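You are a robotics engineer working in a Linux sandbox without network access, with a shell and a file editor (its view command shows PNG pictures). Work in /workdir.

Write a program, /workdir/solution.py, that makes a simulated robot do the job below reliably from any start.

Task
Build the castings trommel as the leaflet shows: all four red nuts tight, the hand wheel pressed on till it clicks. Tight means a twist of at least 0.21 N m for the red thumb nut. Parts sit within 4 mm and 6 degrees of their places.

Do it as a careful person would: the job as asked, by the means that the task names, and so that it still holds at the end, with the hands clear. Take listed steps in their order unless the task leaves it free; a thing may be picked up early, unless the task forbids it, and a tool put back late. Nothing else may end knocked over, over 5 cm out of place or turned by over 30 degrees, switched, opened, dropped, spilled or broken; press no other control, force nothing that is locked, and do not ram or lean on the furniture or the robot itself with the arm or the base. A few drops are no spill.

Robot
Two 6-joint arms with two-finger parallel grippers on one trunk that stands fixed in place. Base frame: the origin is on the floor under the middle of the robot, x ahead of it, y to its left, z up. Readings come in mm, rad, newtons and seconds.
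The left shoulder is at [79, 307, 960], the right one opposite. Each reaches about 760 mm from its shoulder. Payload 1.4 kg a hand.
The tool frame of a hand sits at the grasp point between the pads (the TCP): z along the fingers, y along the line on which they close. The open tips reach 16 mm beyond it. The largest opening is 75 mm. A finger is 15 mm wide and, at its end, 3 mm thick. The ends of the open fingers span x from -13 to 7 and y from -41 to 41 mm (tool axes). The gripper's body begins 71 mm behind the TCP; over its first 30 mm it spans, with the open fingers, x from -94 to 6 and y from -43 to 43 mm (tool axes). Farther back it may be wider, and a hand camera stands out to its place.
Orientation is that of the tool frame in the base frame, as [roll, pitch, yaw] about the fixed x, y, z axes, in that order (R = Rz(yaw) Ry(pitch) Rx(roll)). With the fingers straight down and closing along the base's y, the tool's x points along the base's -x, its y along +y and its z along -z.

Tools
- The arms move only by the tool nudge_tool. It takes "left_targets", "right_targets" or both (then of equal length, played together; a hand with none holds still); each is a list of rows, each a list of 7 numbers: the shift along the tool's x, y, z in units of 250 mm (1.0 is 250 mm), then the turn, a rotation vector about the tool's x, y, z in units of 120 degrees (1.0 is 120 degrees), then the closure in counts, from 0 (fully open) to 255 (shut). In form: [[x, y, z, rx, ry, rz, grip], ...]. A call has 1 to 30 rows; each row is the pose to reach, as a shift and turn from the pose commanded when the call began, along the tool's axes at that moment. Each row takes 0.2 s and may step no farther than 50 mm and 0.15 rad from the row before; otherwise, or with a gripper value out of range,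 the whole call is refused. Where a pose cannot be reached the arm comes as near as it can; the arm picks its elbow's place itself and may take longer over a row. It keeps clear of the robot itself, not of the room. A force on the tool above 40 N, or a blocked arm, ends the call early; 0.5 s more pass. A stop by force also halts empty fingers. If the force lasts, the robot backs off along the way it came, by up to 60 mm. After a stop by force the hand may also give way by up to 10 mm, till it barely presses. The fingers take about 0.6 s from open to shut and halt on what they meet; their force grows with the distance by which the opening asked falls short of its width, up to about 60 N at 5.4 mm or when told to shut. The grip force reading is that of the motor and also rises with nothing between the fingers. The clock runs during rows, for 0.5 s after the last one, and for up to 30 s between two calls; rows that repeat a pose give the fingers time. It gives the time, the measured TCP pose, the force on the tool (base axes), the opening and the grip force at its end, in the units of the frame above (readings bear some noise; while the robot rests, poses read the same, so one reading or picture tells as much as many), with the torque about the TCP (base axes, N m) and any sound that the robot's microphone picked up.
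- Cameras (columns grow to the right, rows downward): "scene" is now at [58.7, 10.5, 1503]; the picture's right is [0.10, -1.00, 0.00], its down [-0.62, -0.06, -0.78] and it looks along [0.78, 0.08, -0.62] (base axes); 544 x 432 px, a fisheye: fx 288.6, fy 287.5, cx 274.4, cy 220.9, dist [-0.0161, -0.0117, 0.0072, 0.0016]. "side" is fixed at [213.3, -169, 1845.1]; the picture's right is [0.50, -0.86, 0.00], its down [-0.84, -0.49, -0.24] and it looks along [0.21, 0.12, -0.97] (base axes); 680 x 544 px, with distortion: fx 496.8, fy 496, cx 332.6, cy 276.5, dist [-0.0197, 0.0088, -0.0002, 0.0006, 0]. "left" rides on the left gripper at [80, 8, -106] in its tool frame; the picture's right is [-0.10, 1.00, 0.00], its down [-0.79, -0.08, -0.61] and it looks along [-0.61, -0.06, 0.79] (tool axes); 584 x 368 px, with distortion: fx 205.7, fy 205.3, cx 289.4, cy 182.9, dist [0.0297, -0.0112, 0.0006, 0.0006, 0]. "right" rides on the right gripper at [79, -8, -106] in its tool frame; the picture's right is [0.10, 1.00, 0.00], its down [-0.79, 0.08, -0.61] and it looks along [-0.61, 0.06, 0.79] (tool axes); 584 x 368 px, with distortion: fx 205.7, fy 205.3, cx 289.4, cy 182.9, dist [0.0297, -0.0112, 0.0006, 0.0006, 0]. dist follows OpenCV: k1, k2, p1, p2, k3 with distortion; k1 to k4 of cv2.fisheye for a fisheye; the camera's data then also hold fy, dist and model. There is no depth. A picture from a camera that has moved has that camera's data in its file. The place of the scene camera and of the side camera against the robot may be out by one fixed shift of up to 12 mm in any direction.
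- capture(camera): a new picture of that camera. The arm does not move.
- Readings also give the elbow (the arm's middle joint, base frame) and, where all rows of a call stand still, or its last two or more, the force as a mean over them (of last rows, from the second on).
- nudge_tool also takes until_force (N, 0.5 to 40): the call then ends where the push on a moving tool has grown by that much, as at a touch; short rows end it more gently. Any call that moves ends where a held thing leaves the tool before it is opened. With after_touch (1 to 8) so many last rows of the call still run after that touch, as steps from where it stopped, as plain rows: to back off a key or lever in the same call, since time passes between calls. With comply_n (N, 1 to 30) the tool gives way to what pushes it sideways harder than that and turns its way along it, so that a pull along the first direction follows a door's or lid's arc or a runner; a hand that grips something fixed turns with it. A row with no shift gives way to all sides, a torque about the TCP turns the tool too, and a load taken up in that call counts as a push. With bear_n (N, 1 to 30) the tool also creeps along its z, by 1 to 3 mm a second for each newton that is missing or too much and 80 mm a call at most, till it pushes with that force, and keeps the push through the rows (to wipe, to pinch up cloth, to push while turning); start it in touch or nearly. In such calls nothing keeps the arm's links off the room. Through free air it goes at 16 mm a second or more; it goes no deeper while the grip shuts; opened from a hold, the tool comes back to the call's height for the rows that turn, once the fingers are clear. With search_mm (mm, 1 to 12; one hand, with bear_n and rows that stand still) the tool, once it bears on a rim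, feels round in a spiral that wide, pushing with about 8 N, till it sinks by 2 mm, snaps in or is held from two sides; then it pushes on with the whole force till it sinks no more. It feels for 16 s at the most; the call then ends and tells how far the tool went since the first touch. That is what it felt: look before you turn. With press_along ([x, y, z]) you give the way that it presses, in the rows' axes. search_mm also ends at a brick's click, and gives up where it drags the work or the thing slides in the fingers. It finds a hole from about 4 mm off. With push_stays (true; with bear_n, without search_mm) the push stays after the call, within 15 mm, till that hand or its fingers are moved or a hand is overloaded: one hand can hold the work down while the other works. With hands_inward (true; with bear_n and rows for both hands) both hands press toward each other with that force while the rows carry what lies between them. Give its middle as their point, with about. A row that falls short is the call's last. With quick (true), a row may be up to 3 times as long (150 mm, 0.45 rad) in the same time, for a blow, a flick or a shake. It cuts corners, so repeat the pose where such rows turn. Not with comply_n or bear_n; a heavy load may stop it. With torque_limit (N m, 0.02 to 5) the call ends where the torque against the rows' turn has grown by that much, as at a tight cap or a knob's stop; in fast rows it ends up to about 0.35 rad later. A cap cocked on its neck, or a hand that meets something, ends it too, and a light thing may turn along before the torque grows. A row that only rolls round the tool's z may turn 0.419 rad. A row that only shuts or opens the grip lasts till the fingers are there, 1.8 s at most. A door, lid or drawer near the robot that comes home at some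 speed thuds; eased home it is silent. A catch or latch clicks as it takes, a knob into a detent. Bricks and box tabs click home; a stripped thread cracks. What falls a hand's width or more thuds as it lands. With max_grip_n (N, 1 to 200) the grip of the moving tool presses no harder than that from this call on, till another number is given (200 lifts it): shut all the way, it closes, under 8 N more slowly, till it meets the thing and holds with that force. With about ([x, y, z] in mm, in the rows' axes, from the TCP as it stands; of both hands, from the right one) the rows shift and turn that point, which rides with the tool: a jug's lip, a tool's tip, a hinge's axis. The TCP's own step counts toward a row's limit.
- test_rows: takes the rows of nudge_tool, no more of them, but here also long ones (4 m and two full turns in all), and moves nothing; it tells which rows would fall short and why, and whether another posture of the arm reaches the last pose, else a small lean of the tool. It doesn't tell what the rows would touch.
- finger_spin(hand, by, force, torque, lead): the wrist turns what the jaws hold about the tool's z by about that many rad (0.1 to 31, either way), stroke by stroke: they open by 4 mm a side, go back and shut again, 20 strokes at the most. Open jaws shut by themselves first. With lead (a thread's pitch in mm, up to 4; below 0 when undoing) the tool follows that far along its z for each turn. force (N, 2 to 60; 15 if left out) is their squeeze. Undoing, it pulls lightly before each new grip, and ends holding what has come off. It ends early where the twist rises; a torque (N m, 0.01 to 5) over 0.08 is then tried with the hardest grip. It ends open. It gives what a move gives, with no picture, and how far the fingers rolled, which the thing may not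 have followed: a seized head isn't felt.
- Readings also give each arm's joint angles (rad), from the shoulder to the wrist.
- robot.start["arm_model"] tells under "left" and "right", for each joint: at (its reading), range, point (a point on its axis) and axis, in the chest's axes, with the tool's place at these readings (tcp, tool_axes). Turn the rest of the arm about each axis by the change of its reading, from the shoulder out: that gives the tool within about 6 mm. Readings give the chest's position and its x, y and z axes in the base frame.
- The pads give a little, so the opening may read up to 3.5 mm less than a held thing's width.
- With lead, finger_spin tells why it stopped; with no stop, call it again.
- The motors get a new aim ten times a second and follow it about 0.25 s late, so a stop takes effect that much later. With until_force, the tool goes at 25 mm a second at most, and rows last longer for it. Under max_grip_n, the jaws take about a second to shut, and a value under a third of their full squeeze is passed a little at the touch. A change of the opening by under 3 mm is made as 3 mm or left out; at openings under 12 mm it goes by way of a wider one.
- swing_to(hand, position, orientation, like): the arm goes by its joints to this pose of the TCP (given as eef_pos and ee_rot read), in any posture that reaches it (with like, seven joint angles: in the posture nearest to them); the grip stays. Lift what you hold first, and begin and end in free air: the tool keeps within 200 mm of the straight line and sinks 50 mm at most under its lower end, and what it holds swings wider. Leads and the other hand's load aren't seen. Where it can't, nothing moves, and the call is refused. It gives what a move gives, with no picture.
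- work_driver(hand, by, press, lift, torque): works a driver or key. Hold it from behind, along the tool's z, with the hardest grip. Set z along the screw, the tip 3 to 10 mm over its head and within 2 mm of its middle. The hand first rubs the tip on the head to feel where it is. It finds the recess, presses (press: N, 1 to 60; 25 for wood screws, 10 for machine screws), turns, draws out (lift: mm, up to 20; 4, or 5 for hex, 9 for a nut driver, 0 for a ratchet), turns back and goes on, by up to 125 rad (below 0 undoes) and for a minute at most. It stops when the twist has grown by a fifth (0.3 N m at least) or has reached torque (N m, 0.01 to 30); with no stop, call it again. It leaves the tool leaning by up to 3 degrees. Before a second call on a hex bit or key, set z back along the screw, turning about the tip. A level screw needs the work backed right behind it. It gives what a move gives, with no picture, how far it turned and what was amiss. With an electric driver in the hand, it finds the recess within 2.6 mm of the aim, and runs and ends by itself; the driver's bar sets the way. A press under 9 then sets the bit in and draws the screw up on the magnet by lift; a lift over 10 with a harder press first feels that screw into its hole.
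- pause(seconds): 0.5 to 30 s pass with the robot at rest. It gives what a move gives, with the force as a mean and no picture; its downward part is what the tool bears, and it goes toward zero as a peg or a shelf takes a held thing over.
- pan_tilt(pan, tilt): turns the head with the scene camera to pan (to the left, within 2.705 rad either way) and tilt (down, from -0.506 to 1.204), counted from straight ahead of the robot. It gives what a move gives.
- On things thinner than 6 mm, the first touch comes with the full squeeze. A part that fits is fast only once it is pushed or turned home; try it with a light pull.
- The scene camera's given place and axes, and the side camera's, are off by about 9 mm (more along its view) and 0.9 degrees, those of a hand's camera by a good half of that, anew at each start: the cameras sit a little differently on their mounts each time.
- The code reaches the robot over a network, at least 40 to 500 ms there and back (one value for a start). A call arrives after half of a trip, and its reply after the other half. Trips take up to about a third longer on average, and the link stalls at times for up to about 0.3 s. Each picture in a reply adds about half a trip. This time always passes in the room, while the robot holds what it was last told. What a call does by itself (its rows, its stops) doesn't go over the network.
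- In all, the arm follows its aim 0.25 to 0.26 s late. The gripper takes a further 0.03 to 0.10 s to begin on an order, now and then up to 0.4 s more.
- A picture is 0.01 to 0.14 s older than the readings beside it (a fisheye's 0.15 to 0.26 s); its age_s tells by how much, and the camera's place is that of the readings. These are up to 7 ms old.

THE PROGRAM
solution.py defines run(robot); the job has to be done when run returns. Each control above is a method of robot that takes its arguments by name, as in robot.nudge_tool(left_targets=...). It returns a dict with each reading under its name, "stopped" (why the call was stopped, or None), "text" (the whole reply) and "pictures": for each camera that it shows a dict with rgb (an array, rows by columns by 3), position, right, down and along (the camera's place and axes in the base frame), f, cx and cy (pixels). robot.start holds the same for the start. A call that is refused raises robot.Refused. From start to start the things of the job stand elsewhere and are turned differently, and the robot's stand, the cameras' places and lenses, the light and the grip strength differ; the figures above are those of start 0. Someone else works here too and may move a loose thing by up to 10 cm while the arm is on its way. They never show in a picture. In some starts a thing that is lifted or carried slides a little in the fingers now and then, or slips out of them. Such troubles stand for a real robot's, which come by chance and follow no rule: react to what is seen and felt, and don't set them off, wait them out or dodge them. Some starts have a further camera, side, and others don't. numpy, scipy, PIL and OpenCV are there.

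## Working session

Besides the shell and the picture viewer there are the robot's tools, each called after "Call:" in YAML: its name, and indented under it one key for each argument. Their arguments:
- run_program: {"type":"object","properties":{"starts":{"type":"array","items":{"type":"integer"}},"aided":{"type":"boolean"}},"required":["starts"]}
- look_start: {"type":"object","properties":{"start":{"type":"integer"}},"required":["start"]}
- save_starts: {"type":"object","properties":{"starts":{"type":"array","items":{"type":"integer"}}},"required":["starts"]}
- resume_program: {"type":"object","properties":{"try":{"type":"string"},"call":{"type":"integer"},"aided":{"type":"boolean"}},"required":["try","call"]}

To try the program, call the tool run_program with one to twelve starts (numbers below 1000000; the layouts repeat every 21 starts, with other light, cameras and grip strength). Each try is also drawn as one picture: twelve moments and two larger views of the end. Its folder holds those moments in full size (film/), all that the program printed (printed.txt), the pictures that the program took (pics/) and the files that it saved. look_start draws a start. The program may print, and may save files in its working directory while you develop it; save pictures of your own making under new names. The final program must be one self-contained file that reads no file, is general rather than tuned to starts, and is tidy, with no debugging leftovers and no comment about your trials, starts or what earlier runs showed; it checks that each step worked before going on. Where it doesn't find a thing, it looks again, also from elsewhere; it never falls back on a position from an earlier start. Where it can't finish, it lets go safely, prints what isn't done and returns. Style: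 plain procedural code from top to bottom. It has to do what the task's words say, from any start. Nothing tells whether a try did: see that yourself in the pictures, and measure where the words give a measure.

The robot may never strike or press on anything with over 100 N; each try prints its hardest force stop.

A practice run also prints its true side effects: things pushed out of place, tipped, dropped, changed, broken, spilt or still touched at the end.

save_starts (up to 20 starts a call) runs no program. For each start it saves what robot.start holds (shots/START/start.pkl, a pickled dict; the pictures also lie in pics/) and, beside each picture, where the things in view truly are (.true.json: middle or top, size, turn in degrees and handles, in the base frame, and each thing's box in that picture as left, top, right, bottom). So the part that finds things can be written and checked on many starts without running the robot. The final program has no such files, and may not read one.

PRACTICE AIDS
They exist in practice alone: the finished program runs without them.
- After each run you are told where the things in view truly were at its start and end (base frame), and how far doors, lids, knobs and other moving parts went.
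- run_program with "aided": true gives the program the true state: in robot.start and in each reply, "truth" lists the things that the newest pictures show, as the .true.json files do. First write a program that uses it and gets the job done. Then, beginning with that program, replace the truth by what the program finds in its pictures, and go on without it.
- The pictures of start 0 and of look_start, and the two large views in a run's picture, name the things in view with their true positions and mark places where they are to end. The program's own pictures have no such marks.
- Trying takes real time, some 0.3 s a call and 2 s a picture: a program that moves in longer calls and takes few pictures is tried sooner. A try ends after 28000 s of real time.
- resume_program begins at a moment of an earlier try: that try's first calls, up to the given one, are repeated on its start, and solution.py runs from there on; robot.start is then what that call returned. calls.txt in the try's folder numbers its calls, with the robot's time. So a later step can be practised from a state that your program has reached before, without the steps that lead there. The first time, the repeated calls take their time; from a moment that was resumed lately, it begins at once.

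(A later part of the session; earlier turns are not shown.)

Call:
run_program:
  starts: [7,8,10,15,18,19,33,54,75,117,180,201]
  aided: true

```text
start 7: the program ran to its end; ended at 430 s after 188 calls; force stops 1, the hardest at 40 N; side effects: none; picture: runs/013_start7/film.png
truly, at the start (base frame, mm): trommel bed plate middle [502.0, 28.0, 810.0], turned 8.0 degrees; roller stand middle [399.0, 216.0, 775.0], turned -89.0 degrees; white brush post middle [505.0, -172.0, 796.0], turned -93.0 degrees; roller stand middle [346.0, 361.0, 775.0], turned 177.0 degrees; white brush post middle [503.0, -222.0, 796.0], turned -93.0 degrees; yellow roller middle [510.0, 221.0, 769.0], turned -89.0 degrees; yellow roller middle [509.0, 283.0, 769.0], turned -89.0 degrees; yellow roller middle [576.0, 222.0, 769.0], turned -89.0 degrees; yellow roller middle [575.0, 284.0, 769.0], turned -89.0 degrees; black catch pan middle [390.0, -393.0, 765.0], turned -93.0 degrees; orange catch pan middle [394.0, -303.0, 765.0], turned -93.0 degrees; white catch pan middle [530.0, -408.0, 765.0], turned -93.0 degrees; mesh brush middle [663.0, -271.0, 757.0], turned 178.0 degrees; mesh drum middle [539.0, 387.0, 851.0], turned 110.0 degrees; feed hopper middle [412.0, 332.0, 814.0], turned 97.0 degrees; red thumb nut middle [444.0, -148.0, 757.0], turned -28.0 degrees
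truly, at the end (base frame, mm): trommel bed plate middle [428.0, 21.0, 810.0], turned -88.0 degrees; roller stand middle [427.0, 106.0, 780.0], turned -88.0 degrees; white brush post middle [495.0, -186.0, 796.0], turned -91.0 degrees; roller stand middle [432.0, -64.0, 780.0], turned 91.0 degrees; white brush post middle [495.0, -236.0, 796.0], turned -91.0 degrees; yellow roller middle [512.0, 224.0, 769.0], turned -89.0 degrees; yellow roller middle [511.0, 286.0, 769.0], turned -89.0 degrees; yellow roller middle [578.0, 225.0, 769.0], turned -89.0 degrees; yellow roller middle [577.0, 287.0, 769.0], turned -89.0 degrees; black catch pan middle [426.0, 53.0, 770.0], turned -89.0 degrees; orange catch pan middle [389.0, -319.0, 765.0], turned -91.0 degrees; white catch pan middle [527.0, -421.0, 765.0], turned -91.0 degrees; mesh brush middle [656.0, -280.0, 757.0], turned 180.0 degrees; mesh drum middle [540.0, 390.0, 851.0], turned 110.0 degrees; feed hopper middle [424.0, 145.0, 819.0], turned -88.0 degrees; red thumb nut middle [399.0, -186.0, 757.0], turned -108.0 degrees

start 8: the program ran to its end; ended at 542 s after 226 calls; force stops 3, the hardest at 40 N; side effects: none; picture: runs/013_start8/film.png
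truly, at the start (base frame, mm): trommel bed plate middle [501.0, 107.0, 810.0], turned 10.0 degrees; roller stand middle [424.0, 275.0, 775.0], turned -72.0 degrees; white brush post middle [510.0, -128.0, 796.0], turned -89.0 degrees; roller stand middle [353.0, 396.0, 775.0], turned -166.0 degrees; white brush post middle [511.0, -178.0, 796.0], turned -89.0 degrees; yellow roller middle [521.0, 270.0, 769.0], turned -90.0 degrees; yellow roller middle [521.0, 332.0, 769.0], turned -90.0 degrees; yellow roller middle [587.0, 270.0, 769.0], turned -90.0 degrees; yellow roller middle [587.0, 332.0, 769.0], turned -90.0 degrees; black catch pan middle [351.0, -381.0, 765.0], turned -165.0 degrees; orange catch pan middle [407.0, -265.0, 765.0], turned -89.0 degrees; white catch pan middle [499.0, -392.0, 765.0], turned -134.0 degrees; mesh brush middle [655.0, -224.0, 757.0], turned -89.0 degrees; mesh drum middle [623.0, 469.0, 851.0], turned 5.0 degrees; feed hopper middle [419.0, 509.0, 814.0], turned -114.0 degrees; red thumb nut middle [391.0, -96.0, 752.0], turned 126.0 degrees
truly, at the end (base frame, mm): trommel bed plate middle [420.0, 68.0, 810.0], turned -90.0 degrees; roller stand middle [420.0, 153.0, 780.0], turned -90.0 degrees; white brush post middle [503.0, -137.0, 796.0], turned -88.0 degrees; roller stand middle [421.0, -17.0, 780.0], turned -90.0 degrees; white brush post middle [505.0, -187.0, 796.0], turned -88.0 degrees; yellow roller middle [522.0, 271.0, 769.0], turned -90.0 degrees; yellow roller middle [522.0, 333.0, 769.0], turned -90.0 degrees; yellow roller middle [588.0, 271.0, 769.0], turned -90.0 degrees; yellow roller middle [588.0, 333.0, 769.0], turned -90.0 degrees; black catch pan middle [419.0, 101.0, 770.0], turned -91.0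 degrees; orange catch pan middle [404.0, -277.0, 765.0], turned -88.0 degrees; white catch pan middle [499.0, -402.0, 764.0], turned -132.0 degrees; mesh brush middle [651.0, -229.0, 757.0], turned -88.0 degrees; mesh drum middle [624.0, 471.0, 851.0], turned 5.0 degrees; feed hopper middle [420.0, 192.0, 819.0], turned -90.0 degrees; red thumb nut middle [390.0, -164.0, 757.0], turned 28.0 degrees

start 10: the program ran to its end; ended at 534 s after 202 calls; force stops 0; side effects: none; picture: runs/013_start10/film.png
truly, at the start (base frame, mm): trommel bed plate middle [504.0, 24.0, 810.0], turned -170.0 degrees; roller stand middle [405.0, 249.0, 775.0], turned 20.0 degrees; white brush post middle [508.0, -147.0, 796.0], turned -90.0 degrees; roller stand middle [410.0, 492.0, 755.0], turned 88.0 degrees; white brush post middle [508.0, -197.0, 796.0], turned -90.0 degrees; yellow roller middle [515.0, 185.0, 769.0], turned -90.0 degrees; yellow roller middle [516.0, 247.0, 769.0], turned -90.0 degrees; yellow roller middle [581.0, 185.0, 769.0], turned -90.0 degrees; yellow roller middle [582.0, 247.0, 769.0], turned -90.0 degrees; black catch pan middle [402.0, -390.0, 765.0], turned -106.0 degrees; orange catch pan middle [403.0, -283.0, 765.0], turned -90.0 degrees; white catch pan middle [647.0, -417.0, 764.0], turned -30.0 degrees; mesh brush middle [652.0, -245.0, 757.0], turned -90.0 degrees; mesh drum middle [562.0, 392.0, 851.0], turned -1.0 degrees; feed hopper middle [692.0, 309.0, 805.0], turned 30.0 degrees; red thumb nut middle [340.0, -148.0, 757.0], turned 3.0 degrees
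truly, at the end (base frame, mm): trommel bed plate middle [425.0, 16.0, 810.0], turned -91.0 degrees; roller stand middle [426.0, 102.0, 780.0], turned 89.0 degrees; white brush post middle [519.0, -181.0, 796.0], turned -87.0 degrees; roller stand middle [424.0, -69.0, 780.0], turned -91.0 degrees; white brush post middle [521.0, -231.0, 796.0], turned -87.0 degrees; yellow roller middle [495.0, 229.0, 769.0], turned -91.0 degrees; yellow roller middle [496.0, 289.0, 769.0], turned -92.0 degrees; yellow roller middle [561.0, 227.0, 769.0], turned -91.0 degrees; yellow roller middle [562.0, 289.0, 769.0], turned -91.0 degrees; black catch pan middle [425.0, 48.0, 770.0], turned -91.0 degrees; orange catch pan middle [420.0, -320.0, 765.0], turned -88.0 degrees; white catch pan middle [673.0, -449.0, 763.0], turned -30.0 degrees; mesh brush middle [667.0, -271.0, 757.0], turned -87.0 degrees; mesh drum middle [544.0, 434.0, 851.0], turned -3.0 degrees; feed hopper middle [427.0, 140.0, 819.0], turned -91.0 degrees; red thumb nut middle [423.0, -259.0, 757.0], turned 35.0 degrees

start 15: the program ran to its end; ended at 293 s after 132 calls; force stops 0; side effects: none; picture: runs/013_start15/film.png
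truly, at the start (base frame, mm): trommel bed plate middle [505.0, -72.0, 810.0], turned -170.0 degrees; roller stand middle [372.0, 133.0, 774.0], turned 8.0 degrees; white brush post middle [510.0, -227.0, 796.0], turned -90.0 degrees; roller stand middle [409.0, 244.0, 775.0], turned -100.0 degrees; white brush post middle [510.0, -277.0, 796.0], turned -90.0 degrees; yellow roller middle [514.0, 180.0, 769.0], turned -87.0 degrees; yellow roller middle [511.0, 242.0, 769.0], turned -87.0 degrees; yellow roller middle [580.0, 184.0, 769.0], turned -87.0 degrees; yellow roller middle [577.0, 246.0, 769.0], turned -87.0 degrees; black catch pan middle [398.0, -498.0, 763.0], turned -98.0 degrees; orange catch pan middle [405.0, -363.0, 765.0], turned -90.0 degrees; white catch pan middle [540.0, -484.0, 765.0], turned -14.0 degrees; mesh brush middle [654.0, -325.0, 757.0], turned -90.0 degrees; mesh drum middle [541.0, 357.0, 851.0], turned -168.0 degrees; feed hopper middle [331.0, 361.0, 814.0], turned 164.0 degrees; red thumb nut middle [589.0, -269.0, 757.0], turned 15.0 degrees
truly, at the end (base frame, mm): trommel bed plate middle [426.0, -22.0, 810.0], turned -92.0 degrees; roller stand middle [384.0, 466.0, 766.0], turned 94.0 degrees; white brush post middle [511.0, -230.0, 796.0], turned -90.0 degrees; roller stand middle [430.0, 63.0, 780.0], turned -92.0 degrees; white brush post middle [511.0, -280.0, 796.0], turned -90.0 degrees; yellow roller middle [513.0, 181.0, 769.0], turned -87.0 degrees; yellow roller middle [510.0, 243.0, 769.0], turned -87.0 degrees; yellow roller middle [579.0, 185.0, 769.0], turned -87.0 degrees; yellow roller middle [576.0, 247.0, 769.0], turned -87.0 degrees; black catch pan middle [400.0, -503.0, 763.0], turned -97.0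 degrees; orange catch pan middle [406.0, -366.0, 765.0], turned -90.0 degrees; white catch pan middle [542.0, -487.0, 765.0], turned -14.0 degrees; mesh brush middle [655.0, -327.0, 757.0], turned -90.0 degrees; mesh drum middle [541.0, 358.0, 851.0], turned -168.0 degrees; feed hopper middle [331.0, 362.0, 814.0], turned 163.0 degrees; red thumb nut middle [590.0, -272.0, 757.0], turned 16.0 degrees

start 18: the program ran to its end; ended at 434 s after 168 calls; force stops 1, the hardest at 40 N; side effects: none; picture: runs/013_start18/film.png
truly, at the start (base frame, mm): trommel bed plate middle [514.0, 128.0, 810.0], turned 154.0 degrees; roller stand middle [397.0, 572.0, 775.0], turned -83.0 degrees; white brush post middle [512.0, -64.0, 796.0], turned -90.0 degrees; roller stand middle [395.0, 366.0, 775.0], turned 50.0 degrees; white brush post middle [512.0, -114.0, 796.0], turned -90.0 degrees; yellow roller middle [521.0, 320.0, 769.0], turned -90.0 degrees; yellow roller middle [521.0, 382.0, 769.0], turned -90.0 degrees; yellow roller middle [587.0, 320.0, 769.0], turned -90.0 degrees; yellow roller middle [587.0, 382.0, 769.0], turned -90.0 degrees; black catch pan middle [408.0, -290.0, 765.0], turned -90.0 degrees; orange catch pan middle [408.0, -200.0, 765.0], turned -90.0 degrees; white catch pan middle [575.0, -309.0, 765.0], turned 109.0 degrees; mesh brush middle [656.0, -162.0, 757.0], turned -90.0 degrees; mesh drum middle [627.0, 597.0, 849.0], turned 153.0 degrees; feed hopper middle [747.0, 492.0, 764.0], turned -74.0 degrees; red thumb nut middle [509.0, -236.0, 757.0], turned -136.0 degrees
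truly, at the end (base frame, mm): trommel bed plate middle [415.0, 124.0, 810.0], turned -92.0 degrees; roller stand middle [413.0, 39.0, 780.0], turned -91.0 degrees; white brush post middle [516.0, -76.0, 796.0], turned -89.0 degrees; roller stand middle [417.0, 209.0, 780.0], turned 88.0 degrees; white brush post middle [517.0, -126.0, 796.0], turned -89.0 degrees; yellow roller middle [512.0, 331.0, 769.0], turned -92.0 degrees; yellow roller middle [514.0, 393.0, 769.0], turned -92.0 degrees; yellow roller middle [578.0, 330.0, 769.0], turned -92.0 degrees; yellow roller middle [580.0, 391.0, 769.0], turned -92.0 degrees; black catch pan middle [416.0, 158.0, 770.0], turned 90.0 degrees; orange catch pan middle [413.0, -213.0, 765.0], turned -89.0 degrees; white catch pan middle [582.0, -320.0, 765.0], turned 110.0 degrees; mesh brush middle [662.0, -172.0, 757.0], turned -89.0 degrees; mesh drum middle [627.0, 604.0, 849.0], turned 151.0 degrees; feed hopper middle [747.0, 492.0, 764.0], turned -74.0 degrees; red thumb nut middle [515.0, -248.0, 757.0], turned -136.0 degrees

start 19: the program ran to its end; ended at 606 s after 209 calls; force stops 4, the hardest at 44 N; side effects: roller stand0 is still touched; trommel bed is still touched; picture: runs/013_start19/film.png
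truly, at the start (base frame, mm): trommel bed plate middle [385.0, 149.0, 810.0], turned 177.0 degrees; roller stand middle [299.0, 303.0, 775.0], turned -90.0 degrees; white brush post middle [397.0, -62.0, 796.0], turned -87.0 degrees; roller stand middle [263.0, 407.0, 775.0], turned 63.0 degrees; white brush post middle [400.0, -112.0, 796.0], turned -87.0 degrees; yellow roller middle [410.0, 305.0, 769.0], turned -90.0 degrees; yellow roller middle [411.0, 367.0, 769.0], turned -90.0 degrees; yellow roller middle [476.0, 305.0, 769.0], turned -90.0 degrees; yellow roller middle [477.0, 367.0, 769.0], turned -90.0 degrees; black catch pan middle [304.0, -293.0, 765.0], turned -87.0 degrees; orange catch pan middle [299.0, -203.0, 765.0], turned -87.0 degrees; white catch pan middle [468.0, -330.0, 763.0], turned -95.0 degrees; mesh brush middle [546.0, -153.0, 757.0], turned -87.0 degrees; mesh drum middle [550.0, 500.0, 851.0], turned -173.0 degrees; feed hopper middle [385.0, 472.0, 814.0], turned -96.0 degrees; red thumb nut middle [245.0, -112.0, 757.0], turned 58.0 degrees
truly, at the end (base frame, mm): trommel bed plate middle [387.0, 146.0, 810.0], turned 178.0 degrees; roller stand middle [303.0, 147.0, 816.0], turned 178.0 degrees; white brush post middle [397.0, -62.0, 796.0], turned -87.0 degrees; roller stand middle [263.0, 407.0, 775.0], turned 63.0 degrees; white brush post middle [400.0, -112.0, 796.0], turned -87.0 degrees; yellow roller middle [411.0, 305.0, 769.0], turned -90.0 degrees; yellow roller middle [411.0, 367.0, 769.0], turned -90.0 degrees; yellow roller middle [477.0, 305.0, 769.0], turned -90.0 degrees; yellow roller middle [477.0, 367.0, 769.0], turned -90.0 degrees; black catch pan middle [304.0, -293.0, 765.0], turned -87.0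 degrees; orange catch pan middle [299.0, -203.0, 765.0], turned -87.0 degrees; white catch pan middle [468.0, -330.0, 763.0], turned -95.0 degrees; mesh brush middle [546.0, -153.0, 757.0], turned -87.0 degrees; mesh drum middle [550.0, 499.0, 851.0], turned -173.0 degrees; feed hopper middle [385.0, 472.0, 814.0], turned -96.0 degrees; red thumb nut middle [245.0, -112.0, 757.0], turned 58.0 degrees

start 33: the program ran to its end; ended at 532 s after 236 calls; force stops 0; side effects: none; picture: runs/013_start33/film.png
truly, at the start (base frame, mm): trommel bed plate middle [439.0, 70.0, 810.0], turned -91.0 degrees; roller stand middle [250.0, 236.0, 775.0], turned -158.0 degrees; white brush post middle [409.0, -133.0, 796.0], turned -89.0 degrees; roller stand middle [310.0, 329.0, 775.0], turned -90.0 degrees; white brush post middle [410.0, -183.0, 796.0], turned -89.0 degrees; yellow roller middle [421.0, 270.0, 769.0], turned -90.0 degrees; yellow roller middle [421.0, 332.0, 769.0], turned -90.0 degrees; yellow roller middle [487.0, 270.0, 769.0], turned -90.0 degrees; yellow roller middle [487.0, 332.0, 769.0], turned -90.0 degrees; black catch pan middle [254.0, -389.0, 765.0], turned -21.0 degrees; orange catch pan middle [305.0, -270.0, 765.0], turned -89.0 degrees; white catch pan middle [430.0, -392.0, 765.0], turned -116.0 degrees; mesh brush middle [554.0, -229.0, 757.0], turned -89.0 degrees; mesh drum middle [532.0, 546.0, 849.0], turned -84.0 degrees; feed hopper middle [343.0, 488.0, 814.0], turned -141.0 degrees; red thumb nut middle [490.0, -282.0, 757.0], turned -42.0 degrees
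truly, at the end (base frame, mm): trommel bed plate middle [439.0, 70.0, 810.0], turned -91.0 degrees; roller stand middle [440.0, 156.0, 780.0], turned -91.0 degrees; white brush post middle [409.0, -133.0, 796.0], turned -89.0 degrees; roller stand middle [310.0, 329.0, 775.0], turned -90.0 degrees; white brush post middle [410.0, -183.0, 796.0], turned -89.0 degrees; yellow roller middle [421.0, 270.0, 769.0], turned -90.0 degrees; yellow roller middle [421.0, 332.0, 769.0], turned -90.0 degrees; yellow roller middle [487.0, 270.0, 769.0], turned -90.0 degrees; yellow roller middle [487.0, 332.0, 769.0], turned -90.0 degrees; black catch pan middle [254.0, -389.0, 765.0], turned -21.0 degrees; orange catch pan middle [305.0, -270.0, 765.0], turned -89.0 degrees; white catch pan middle [430.0, -392.0, 765.0], turned -116.0 degrees; mesh brush middle [554.0, -229.0, 757.0], turned -89.0 degrees; mesh drum middle [532.0, 546.0, 849.0], turned -84.0 degrees; feed hopper middle [343.0, 488.0, 814.0], turned -141.0 degrees; red thumb nut middle [490.0, -282.0, 757.0], turned -42.0 degrees

start 54: the program ran to its end; ended at 569 s after 239 calls; force stops 0; side effects: none; picture: runs/013_start54/film.png
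truly, at the start (base frame, mm): trommel bed plate middle [439.0, 70.0, 810.0], turned -91.0 degrees; roller stand middle [250.0, 236.0, 775.0], turned -158.0 degrees; white brush post middle [409.0, -133.0, 796.0], turned -89.0 degrees; roller stand middle [310.0, 329.0, 775.0], turned -90.0 degrees; white brush post middle [410.0, -183.0, 796.0], turned -89.0 degrees; yellow roller middle [421.0, 270.0, 769.0], turned -90.0 degrees; yellow roller middle [421.0, 332.0, 769.0], turned -90.0 degrees; yellow roller middle [487.0, 270.0, 769.0], turned -90.0 degrees; yellow roller middle [487.0, 332.0, 769.0], turned -90.0 degrees; black catch pan middle [254.0, -389.0, 765.0], turned -21.0 degrees; orange catch pan middle [305.0, -270.0, 765.0], turned -89.0 degrees; white catch pan middle [430.0, -392.0, 765.0], turned -116.0 degrees; mesh brush middle [554.0, -229.0, 757.0], turned -89.0 degrees; mesh drum middle [532.0, 546.0, 849.0], turned -84.0 degrees; feed hopper middle [343.0, 488.0, 814.0], turned -141.0 degrees; red thumb nut middle [490.0, -282.0, 757.0], turned -42.0 degrees
truly, at the end (base frame, mm): trommel bed plate middle [439.0, 70.0, 810.0], turned -91.0 degrees; roller stand middle [438.0, -14.0, 780.0], turned 89.0 degrees; white brush post middle [409.0, -133.0, 796.0], turned -89.0 degrees; roller stand middle [310.0, 329.0, 775.0], turned -90.0 degrees; white brush post middle [410.0, -183.0, 796.0], turned -89.0 degrees; yellow roller middle [421.0, 270.0, 769.0], turned -90.0 degrees; yellow roller middle [421.0, 332.0, 769.0], turned -90.0 degrees; yellow roller middle [487.0, 270.0, 769.0], turned -90.0 degrees; yellow roller middle [487.0, 332.0, 769.0], turned -90.0 degrees; black catch pan middle [254.0, -389.0, 765.0], turned -21.0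 degrees; orange catch pan middle [305.0, -270.0, 765.0], turned -89.0 degrees; white catch pan middle [430.0, -392.0, 765.0], turned -116.0 degrees; mesh brush middle [554.0, -229.0, 757.0], turned -89.0 degrees; mesh drum middle [532.0, 546.0, 849.0], turned -84.0 degrees; feed hopper middle [343.0, 488.0, 814.0], turned -141.0 degrees; red thumb nut middle [490.0, -282.0, 757.0], turned -42.0 degrees

start 75: the program ran to its end; ended at 383 s after 199 calls; force stops 0; side effects: none; picture: runs/013_start75/film.png
truly, at the start (base frame, mm): trommel bed plate middle [439.0, 70.0, 810.0], turned -91.0 degrees; roller stand middle [250.0, 236.0, 775.0], turned -158.0 degrees; white brush post middle [409.0, -133.0, 796.0], turned -89.0 degrees; roller stand middle [310.0, 329.0, 775.0], turned -90.0 degrees; white brush post middle [410.0, -183.0, 796.0], turned -89.0 degrees; yellow roller middle [421.0, 270.0, 769.0], turned -90.0 degrees; yellow roller middle [421.0, 332.0, 769.0], turned -90.0 degrees; yellow roller middle [487.0, 270.0, 769.0], turned -90.0 degrees; yellow roller middle [487.0, 332.0, 769.0], turned -90.0 degrees; black catch pan middle [254.0, -389.0, 765.0], turned -21.0 degrees; orange catch pan middle [305.0, -270.0, 765.0], turned -89.0 degrees; white catch pan middle [430.0, -392.0, 765.0], turned -116.0 degrees; mesh brush middle [554.0, -229.0, 757.0], turned -89.0 degrees; mesh drum middle [532.0, 546.0, 849.0], turned -84.0 degrees; feed hopper middle [343.0, 488.0, 814.0], turned -141.0 degrees; red thumb nut middle [490.0, -282.0, 757.0], turned -42.0 degrees
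truly, at the end (base frame, mm): trommel bed plate middle [439.0, 70.0, 810.0], turned -91.0 degrees; roller stand middle [442.0, 155.0, 780.0], turned -91.0 degrees; white brush post middle [409.0, -133.0, 796.0], turned -89.0 degrees; roller stand middle [310.0, 329.0, 775.0], turned -90.0 degrees; white brush post middle [410.0, -183.0, 796.0], turned -89.0 degrees; yellow roller middle [421.0, 270.0, 769.0], turned -90.0 degrees; yellow roller middle [421.0, 332.0, 769.0], turned -90.0 degrees; yellow roller middle [487.0, 270.0, 769.0], turned -90.0 degrees; yellow roller middle [487.0, 332.0, 769.0], turned -90.0 degrees; black catch pan middle [254.0, -389.0, 765.0], turned -21.0 degrees; orange catch pan middle [305.0, -270.0, 765.0], turned -89.0 degrees; white catch pan middle [430.0, -392.0, 765.0], turned -116.0 degrees; mesh brush middle [554.0, -229.0, 757.0], turned -89.0 degrees; mesh drum middle [532.0, 546.0, 849.0], turned -84.0 degrees; feed hopper middle [343.0, 488.0, 814.0], turned -141.0 degrees; red thumb nut middle [490.0, -282.0, 757.0], turned -42.0 degrees

start 117: the program ran to its end; ended at 472 s after 232 calls; force stops 0; side effects: none; picture: runs/013_start117/film.png
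truly, at the start (base frame, mm): trommel bed plate middle [439.0, 70.0, 810.0], turned -91.0 degrees; roller stand middle [250.0, 236.0, 775.0], turned -158.0 degrees; white brush post middle [409.0, -133.0, 796.0], turned -89.0 degrees; roller stand middle [310.0, 329.0, 775.0], turned -90.0 degrees; white brush post middle [410.0, -183.0, 796.0], turned -89.0 degrees; yellow roller middle [421.0, 270.0, 769.0], turned -90.0 degrees; yellow roller middle [421.0, 332.0, 769.0], turned -90.0 degrees; yellow roller middle [487.0, 270.0, 769.0], turned -90.0 degrees; yellow roller middle [487.0, 332.0, 769.0], turned -90.0 degrees; black catch pan middle [254.0, -389.0, 765.0], turned -21.0 degrees; orange catch pan middle [305.0, -270.0, 765.0], turned -89.0 degrees; white catch pan middle [430.0, -392.0, 765.0], turned -116.0 degrees; mesh brush middle [554.0, -229.0, 757.0], turned -89.0 degrees; mesh drum middle [532.0, 546.0, 849.0], turned -84.0 degrees; feed hopper middle [343.0, 488.0, 814.0], turned -141.0 degrees; red thumb nut middle [490.0, -282.0, 757.0], turned -42.0 degrees
truly, at the end (base frame, mm): trommel bed plate middle [439.0, 70.0, 810.0], turned -91.0 degrees; roller stand middle [250.0, 236.0, 775.0], turned -158.0 degrees; white brush post middle [516.0, 114.0, 801.0], turned -1.0 degrees; roller stand middle [310.0, 329.0, 775.0], turned -90.0 degrees; white brush post middle [514.0, 23.0, 801.0], turned -1.0 degrees; yellow roller middle [421.0, 270.0, 769.0], turned -90.0 degrees; yellow roller middle [421.0, 332.0, 769.0], turned -90.0 degrees; yellow roller middle [487.0, 270.0, 769.0], turned -90.0 degrees; yellow roller middle [487.0, 332.0, 769.0], turned -90.0 degrees; black catch pan middle [254.0, -389.0, 765.0], turned -21.0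 degrees; orange catch pan middle [305.0, -269.0, 765.0], turned -89.0 degrees; white catch pan middle [430.0, -392.0, 765.0], turned -116.0 degrees; mesh brush middle [506.0, 69.0, 856.0], turned -91.0 degrees; mesh drum middle [532.0, 546.0, 849.0], turned -84.0 degrees; feed hopper middle [343.0, 488.0, 814.0], turned -141.0 degrees; red thumb nut middle [489.0, -281.0, 757.0], turned -42.0 degrees

start 180: the program ran to its end; ended at 434 s after 215 calls; force stops 0; side effects: drum is still touched; hand wheel is still touched; picture: runs/013_start180/film.png
truly, at the start (base frame, mm): trommel bed plate middle [439.0, 70.0, 810.0], turned -91.0 degrees; roller stand middle [250.0, 236.0, 775.0], turned -158.0 degrees; white brush post middle [409.0, -133.0, 796.0], turned -89.0 degrees; roller stand middle [310.0, 329.0, 775.0], turned -90.0 degrees; white brush post middle [410.0, -183.0, 796.0], turned -89.0 degrees; yellow roller middle [421.0, 270.0, 769.0], turned -90.0 degrees; yellow roller middle [421.0, 332.0, 769.0], turned -90.0 degrees; yellow roller middle [487.0, 270.0, 769.0], turned -90.0 degrees; yellow roller middle [487.0, 332.0, 769.0], turned -90.0 degrees; black catch pan middle [254.0, -389.0, 765.0], turned -21.0 degrees; orange catch pan middle [305.0, -270.0, 765.0], turned -89.0 degrees; white catch pan middle [430.0, -392.0, 765.0], turned -116.0 degrees; mesh brush middle [554.0, -229.0, 757.0], turned -89.0 degrees; mesh drum middle [532.0, 546.0, 849.0], turned -84.0 degrees; feed hopper middle [343.0, 488.0, 814.0], turned -141.0 degrees; red thumb nut middle [490.0, -282.0, 757.0], turned -42.0 degrees
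truly, at the end (base frame, mm): trommel bed plate middle [439.0, 70.0, 810.0], turned -91.0 degrees; roller stand middle [442.0, 152.0, 782.0], turned -91.0 degrees; white brush post middle [409.0, -133.0, 796.0], turned -89.0 degrees; roller stand middle [436.0, -18.0, 782.0], turned 89.0 degrees; white brush post middle [410.0, -183.0, 796.0], turned -89.0 degrees; yellow roller middle [394.0, -21.0, 800.0], turned -91.0 degrees; yellow roller middle [399.0, 149.0, 800.0], turned -92.0 degrees; yellow roller middle [479.0, -22.0, 800.0], turned -89.0 degrees; yellow roller middle [484.0, 147.0, 800.0], turned -91.0 degrees; black catch pan middle [254.0, -389.0, 765.0], turned -21.0 degrees; orange catch pan middle [305.0, -270.0, 765.0], turned -89.0 degrees; white catch pan middle [430.0, -392.0, 765.0], turned -116.0 degrees; mesh brush middle [554.0, -229.0, 757.0], turned -89.0 degrees; mesh drum middle [438.0, 47.0, 857.0], turned 178.0 degrees; feed hopper middle [343.0, 488.0, 814.0], turned -141.0 degrees; red thumb nut middle [490.0, -282.0, 757.0], turned -42.0 degrees

start 201: the program ran to its end; ended at 435 s after 193 calls; force stops 0; side effects: drum is still touched; hand wheel is still touched; picture: runs/013_start201/film.png
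truly, at the start (base frame, mm): trommel bed plate middle [439.0, 70.0, 810.0], turned -91.0 degrees; roller stand middle [250.0, 236.0, 775.0], turned -158.0 degrees; white brush post middle [409.0, -133.0, 796.0], turned -89.0 degrees; roller stand middle [310.0, 329.0, 775.0], turned -90.0 degrees; white brush post middle [410.0, -183.0, 796.0], turned -89.0 degrees; yellow roller middle [421.0, 270.0, 769.0], turned -90.0 degrees; yellow roller middle [421.0, 332.0, 769.0], turned -90.0 degrees; yellow roller middle [487.0, 270.0, 769.0], turned -90.0 degrees; yellow roller middle [487.0, 332.0, 769.0], turned -90.0 degrees; black catch pan middle [254.0, -389.0, 765.0], turned -21.0 degrees; orange catch pan middle [305.0, -270.0, 765.0], turned -89.0 degrees; white catch pan middle [430.0, -392.0, 765.0], turned -116.0 degrees; mesh brush middle [554.0, -229.0, 757.0], turned -89.0 degrees; mesh drum middle [532.0, 546.0, 849.0], turned -84.0 degrees; feed hopper middle [343.0, 488.0, 814.0], turned -141.0 degrees; red thumb nut middle [490.0, -282.0, 757.0], turned -42.0 degrees
truly, at the end (base frame, mm): trommel bed plate middle [439.0, 70.0, 810.0], turned -91.0 degrees; roller stand middle [440.0, 152.0, 782.0], turned 89.0 degrees; white brush post middle [409.0, -133.0, 796.0], turned -89.0 degrees; roller stand middle [437.0, -14.0, 780.0], turned -91.0 degrees; white brush post middle [410.0, -183.0, 796.0], turned -89.0 degrees; yellow roller middle [394.0, -12.0, 799.0], turned -91.0 degrees; yellow roller middle [397.0, 148.0, 800.0], turned -91.0 degrees; yellow roller middle [479.0, -14.0, 799.0], turned -91.0 degrees; yellow roller middle [482.0, 147.0, 800.0], turned -91.0 degrees; black catch pan middle [254.0, -389.0, 765.0], turned -21.0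 degrees; orange catch pan middle [305.0, -270.0, 765.0], turned -89.0 degrees; white catch pan middle [430.0, -392.0, 765.0], turned -116.0 degrees; mesh brush middle [554.0, -229.0, 757.0], turned -89.0 degrees; mesh drum middle [437.0, 47.0, 858.0], turned 178.0 degrees; feed hopper middle [343.0, 488.0, 814.0], turned -141.0 degrees; red thumb nut middle [490.0, -282.0, 757.0], turned -42.0 degrees
```

```bash
cd /workdir && ls && cat lg.sh && wc -l src/*.py && ls runs 2>/dev/null | tail -20
```

```text
__pycache__
build.sh
common.py
dev
dev.py
dims.json
kin.py
lg.sh
load.py
old
pics
pm.py
raw.py
runs
shots
snap.py
solution.py
src
start0
tmp
#!/bin/bash
# lg.sh RUN START [from] [width]
awk -v f=${3:-23} '$1>=f || /Error/' /workdir/runs/$1_start$2/log.txt | grep -v '^  File\|^    \+[~^a-z]\|\.pic\|^$\|Traceback\|== ' | sed 's/| \(left\|right\) joints allow[^]]*\]//g; s/  */ /g' | cut -c1-${4:-250}
   204 src/a_geom.py
   103 src/b_parts.py
   171 src/c_see.py
    43 src/d_arm.py
   181 src/e_know.py
   242 src/f_find.py
   232 src/g_move.py
   169 src/h_plan.py
   163 src/i_look.py
   237 src/j_act.py
   241 src/k_work.py
    63 src/l_job.py
  2049 total
012_start117
012_start138
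012_start180
012_start201
012_start243
012_start33
012_start54
012_start75
013_start10
013_start117
013_start15
013_start18
013_start180
013_start19
013_start201
013_start33
013_start54
013_start7
013_start75
013_start8
```

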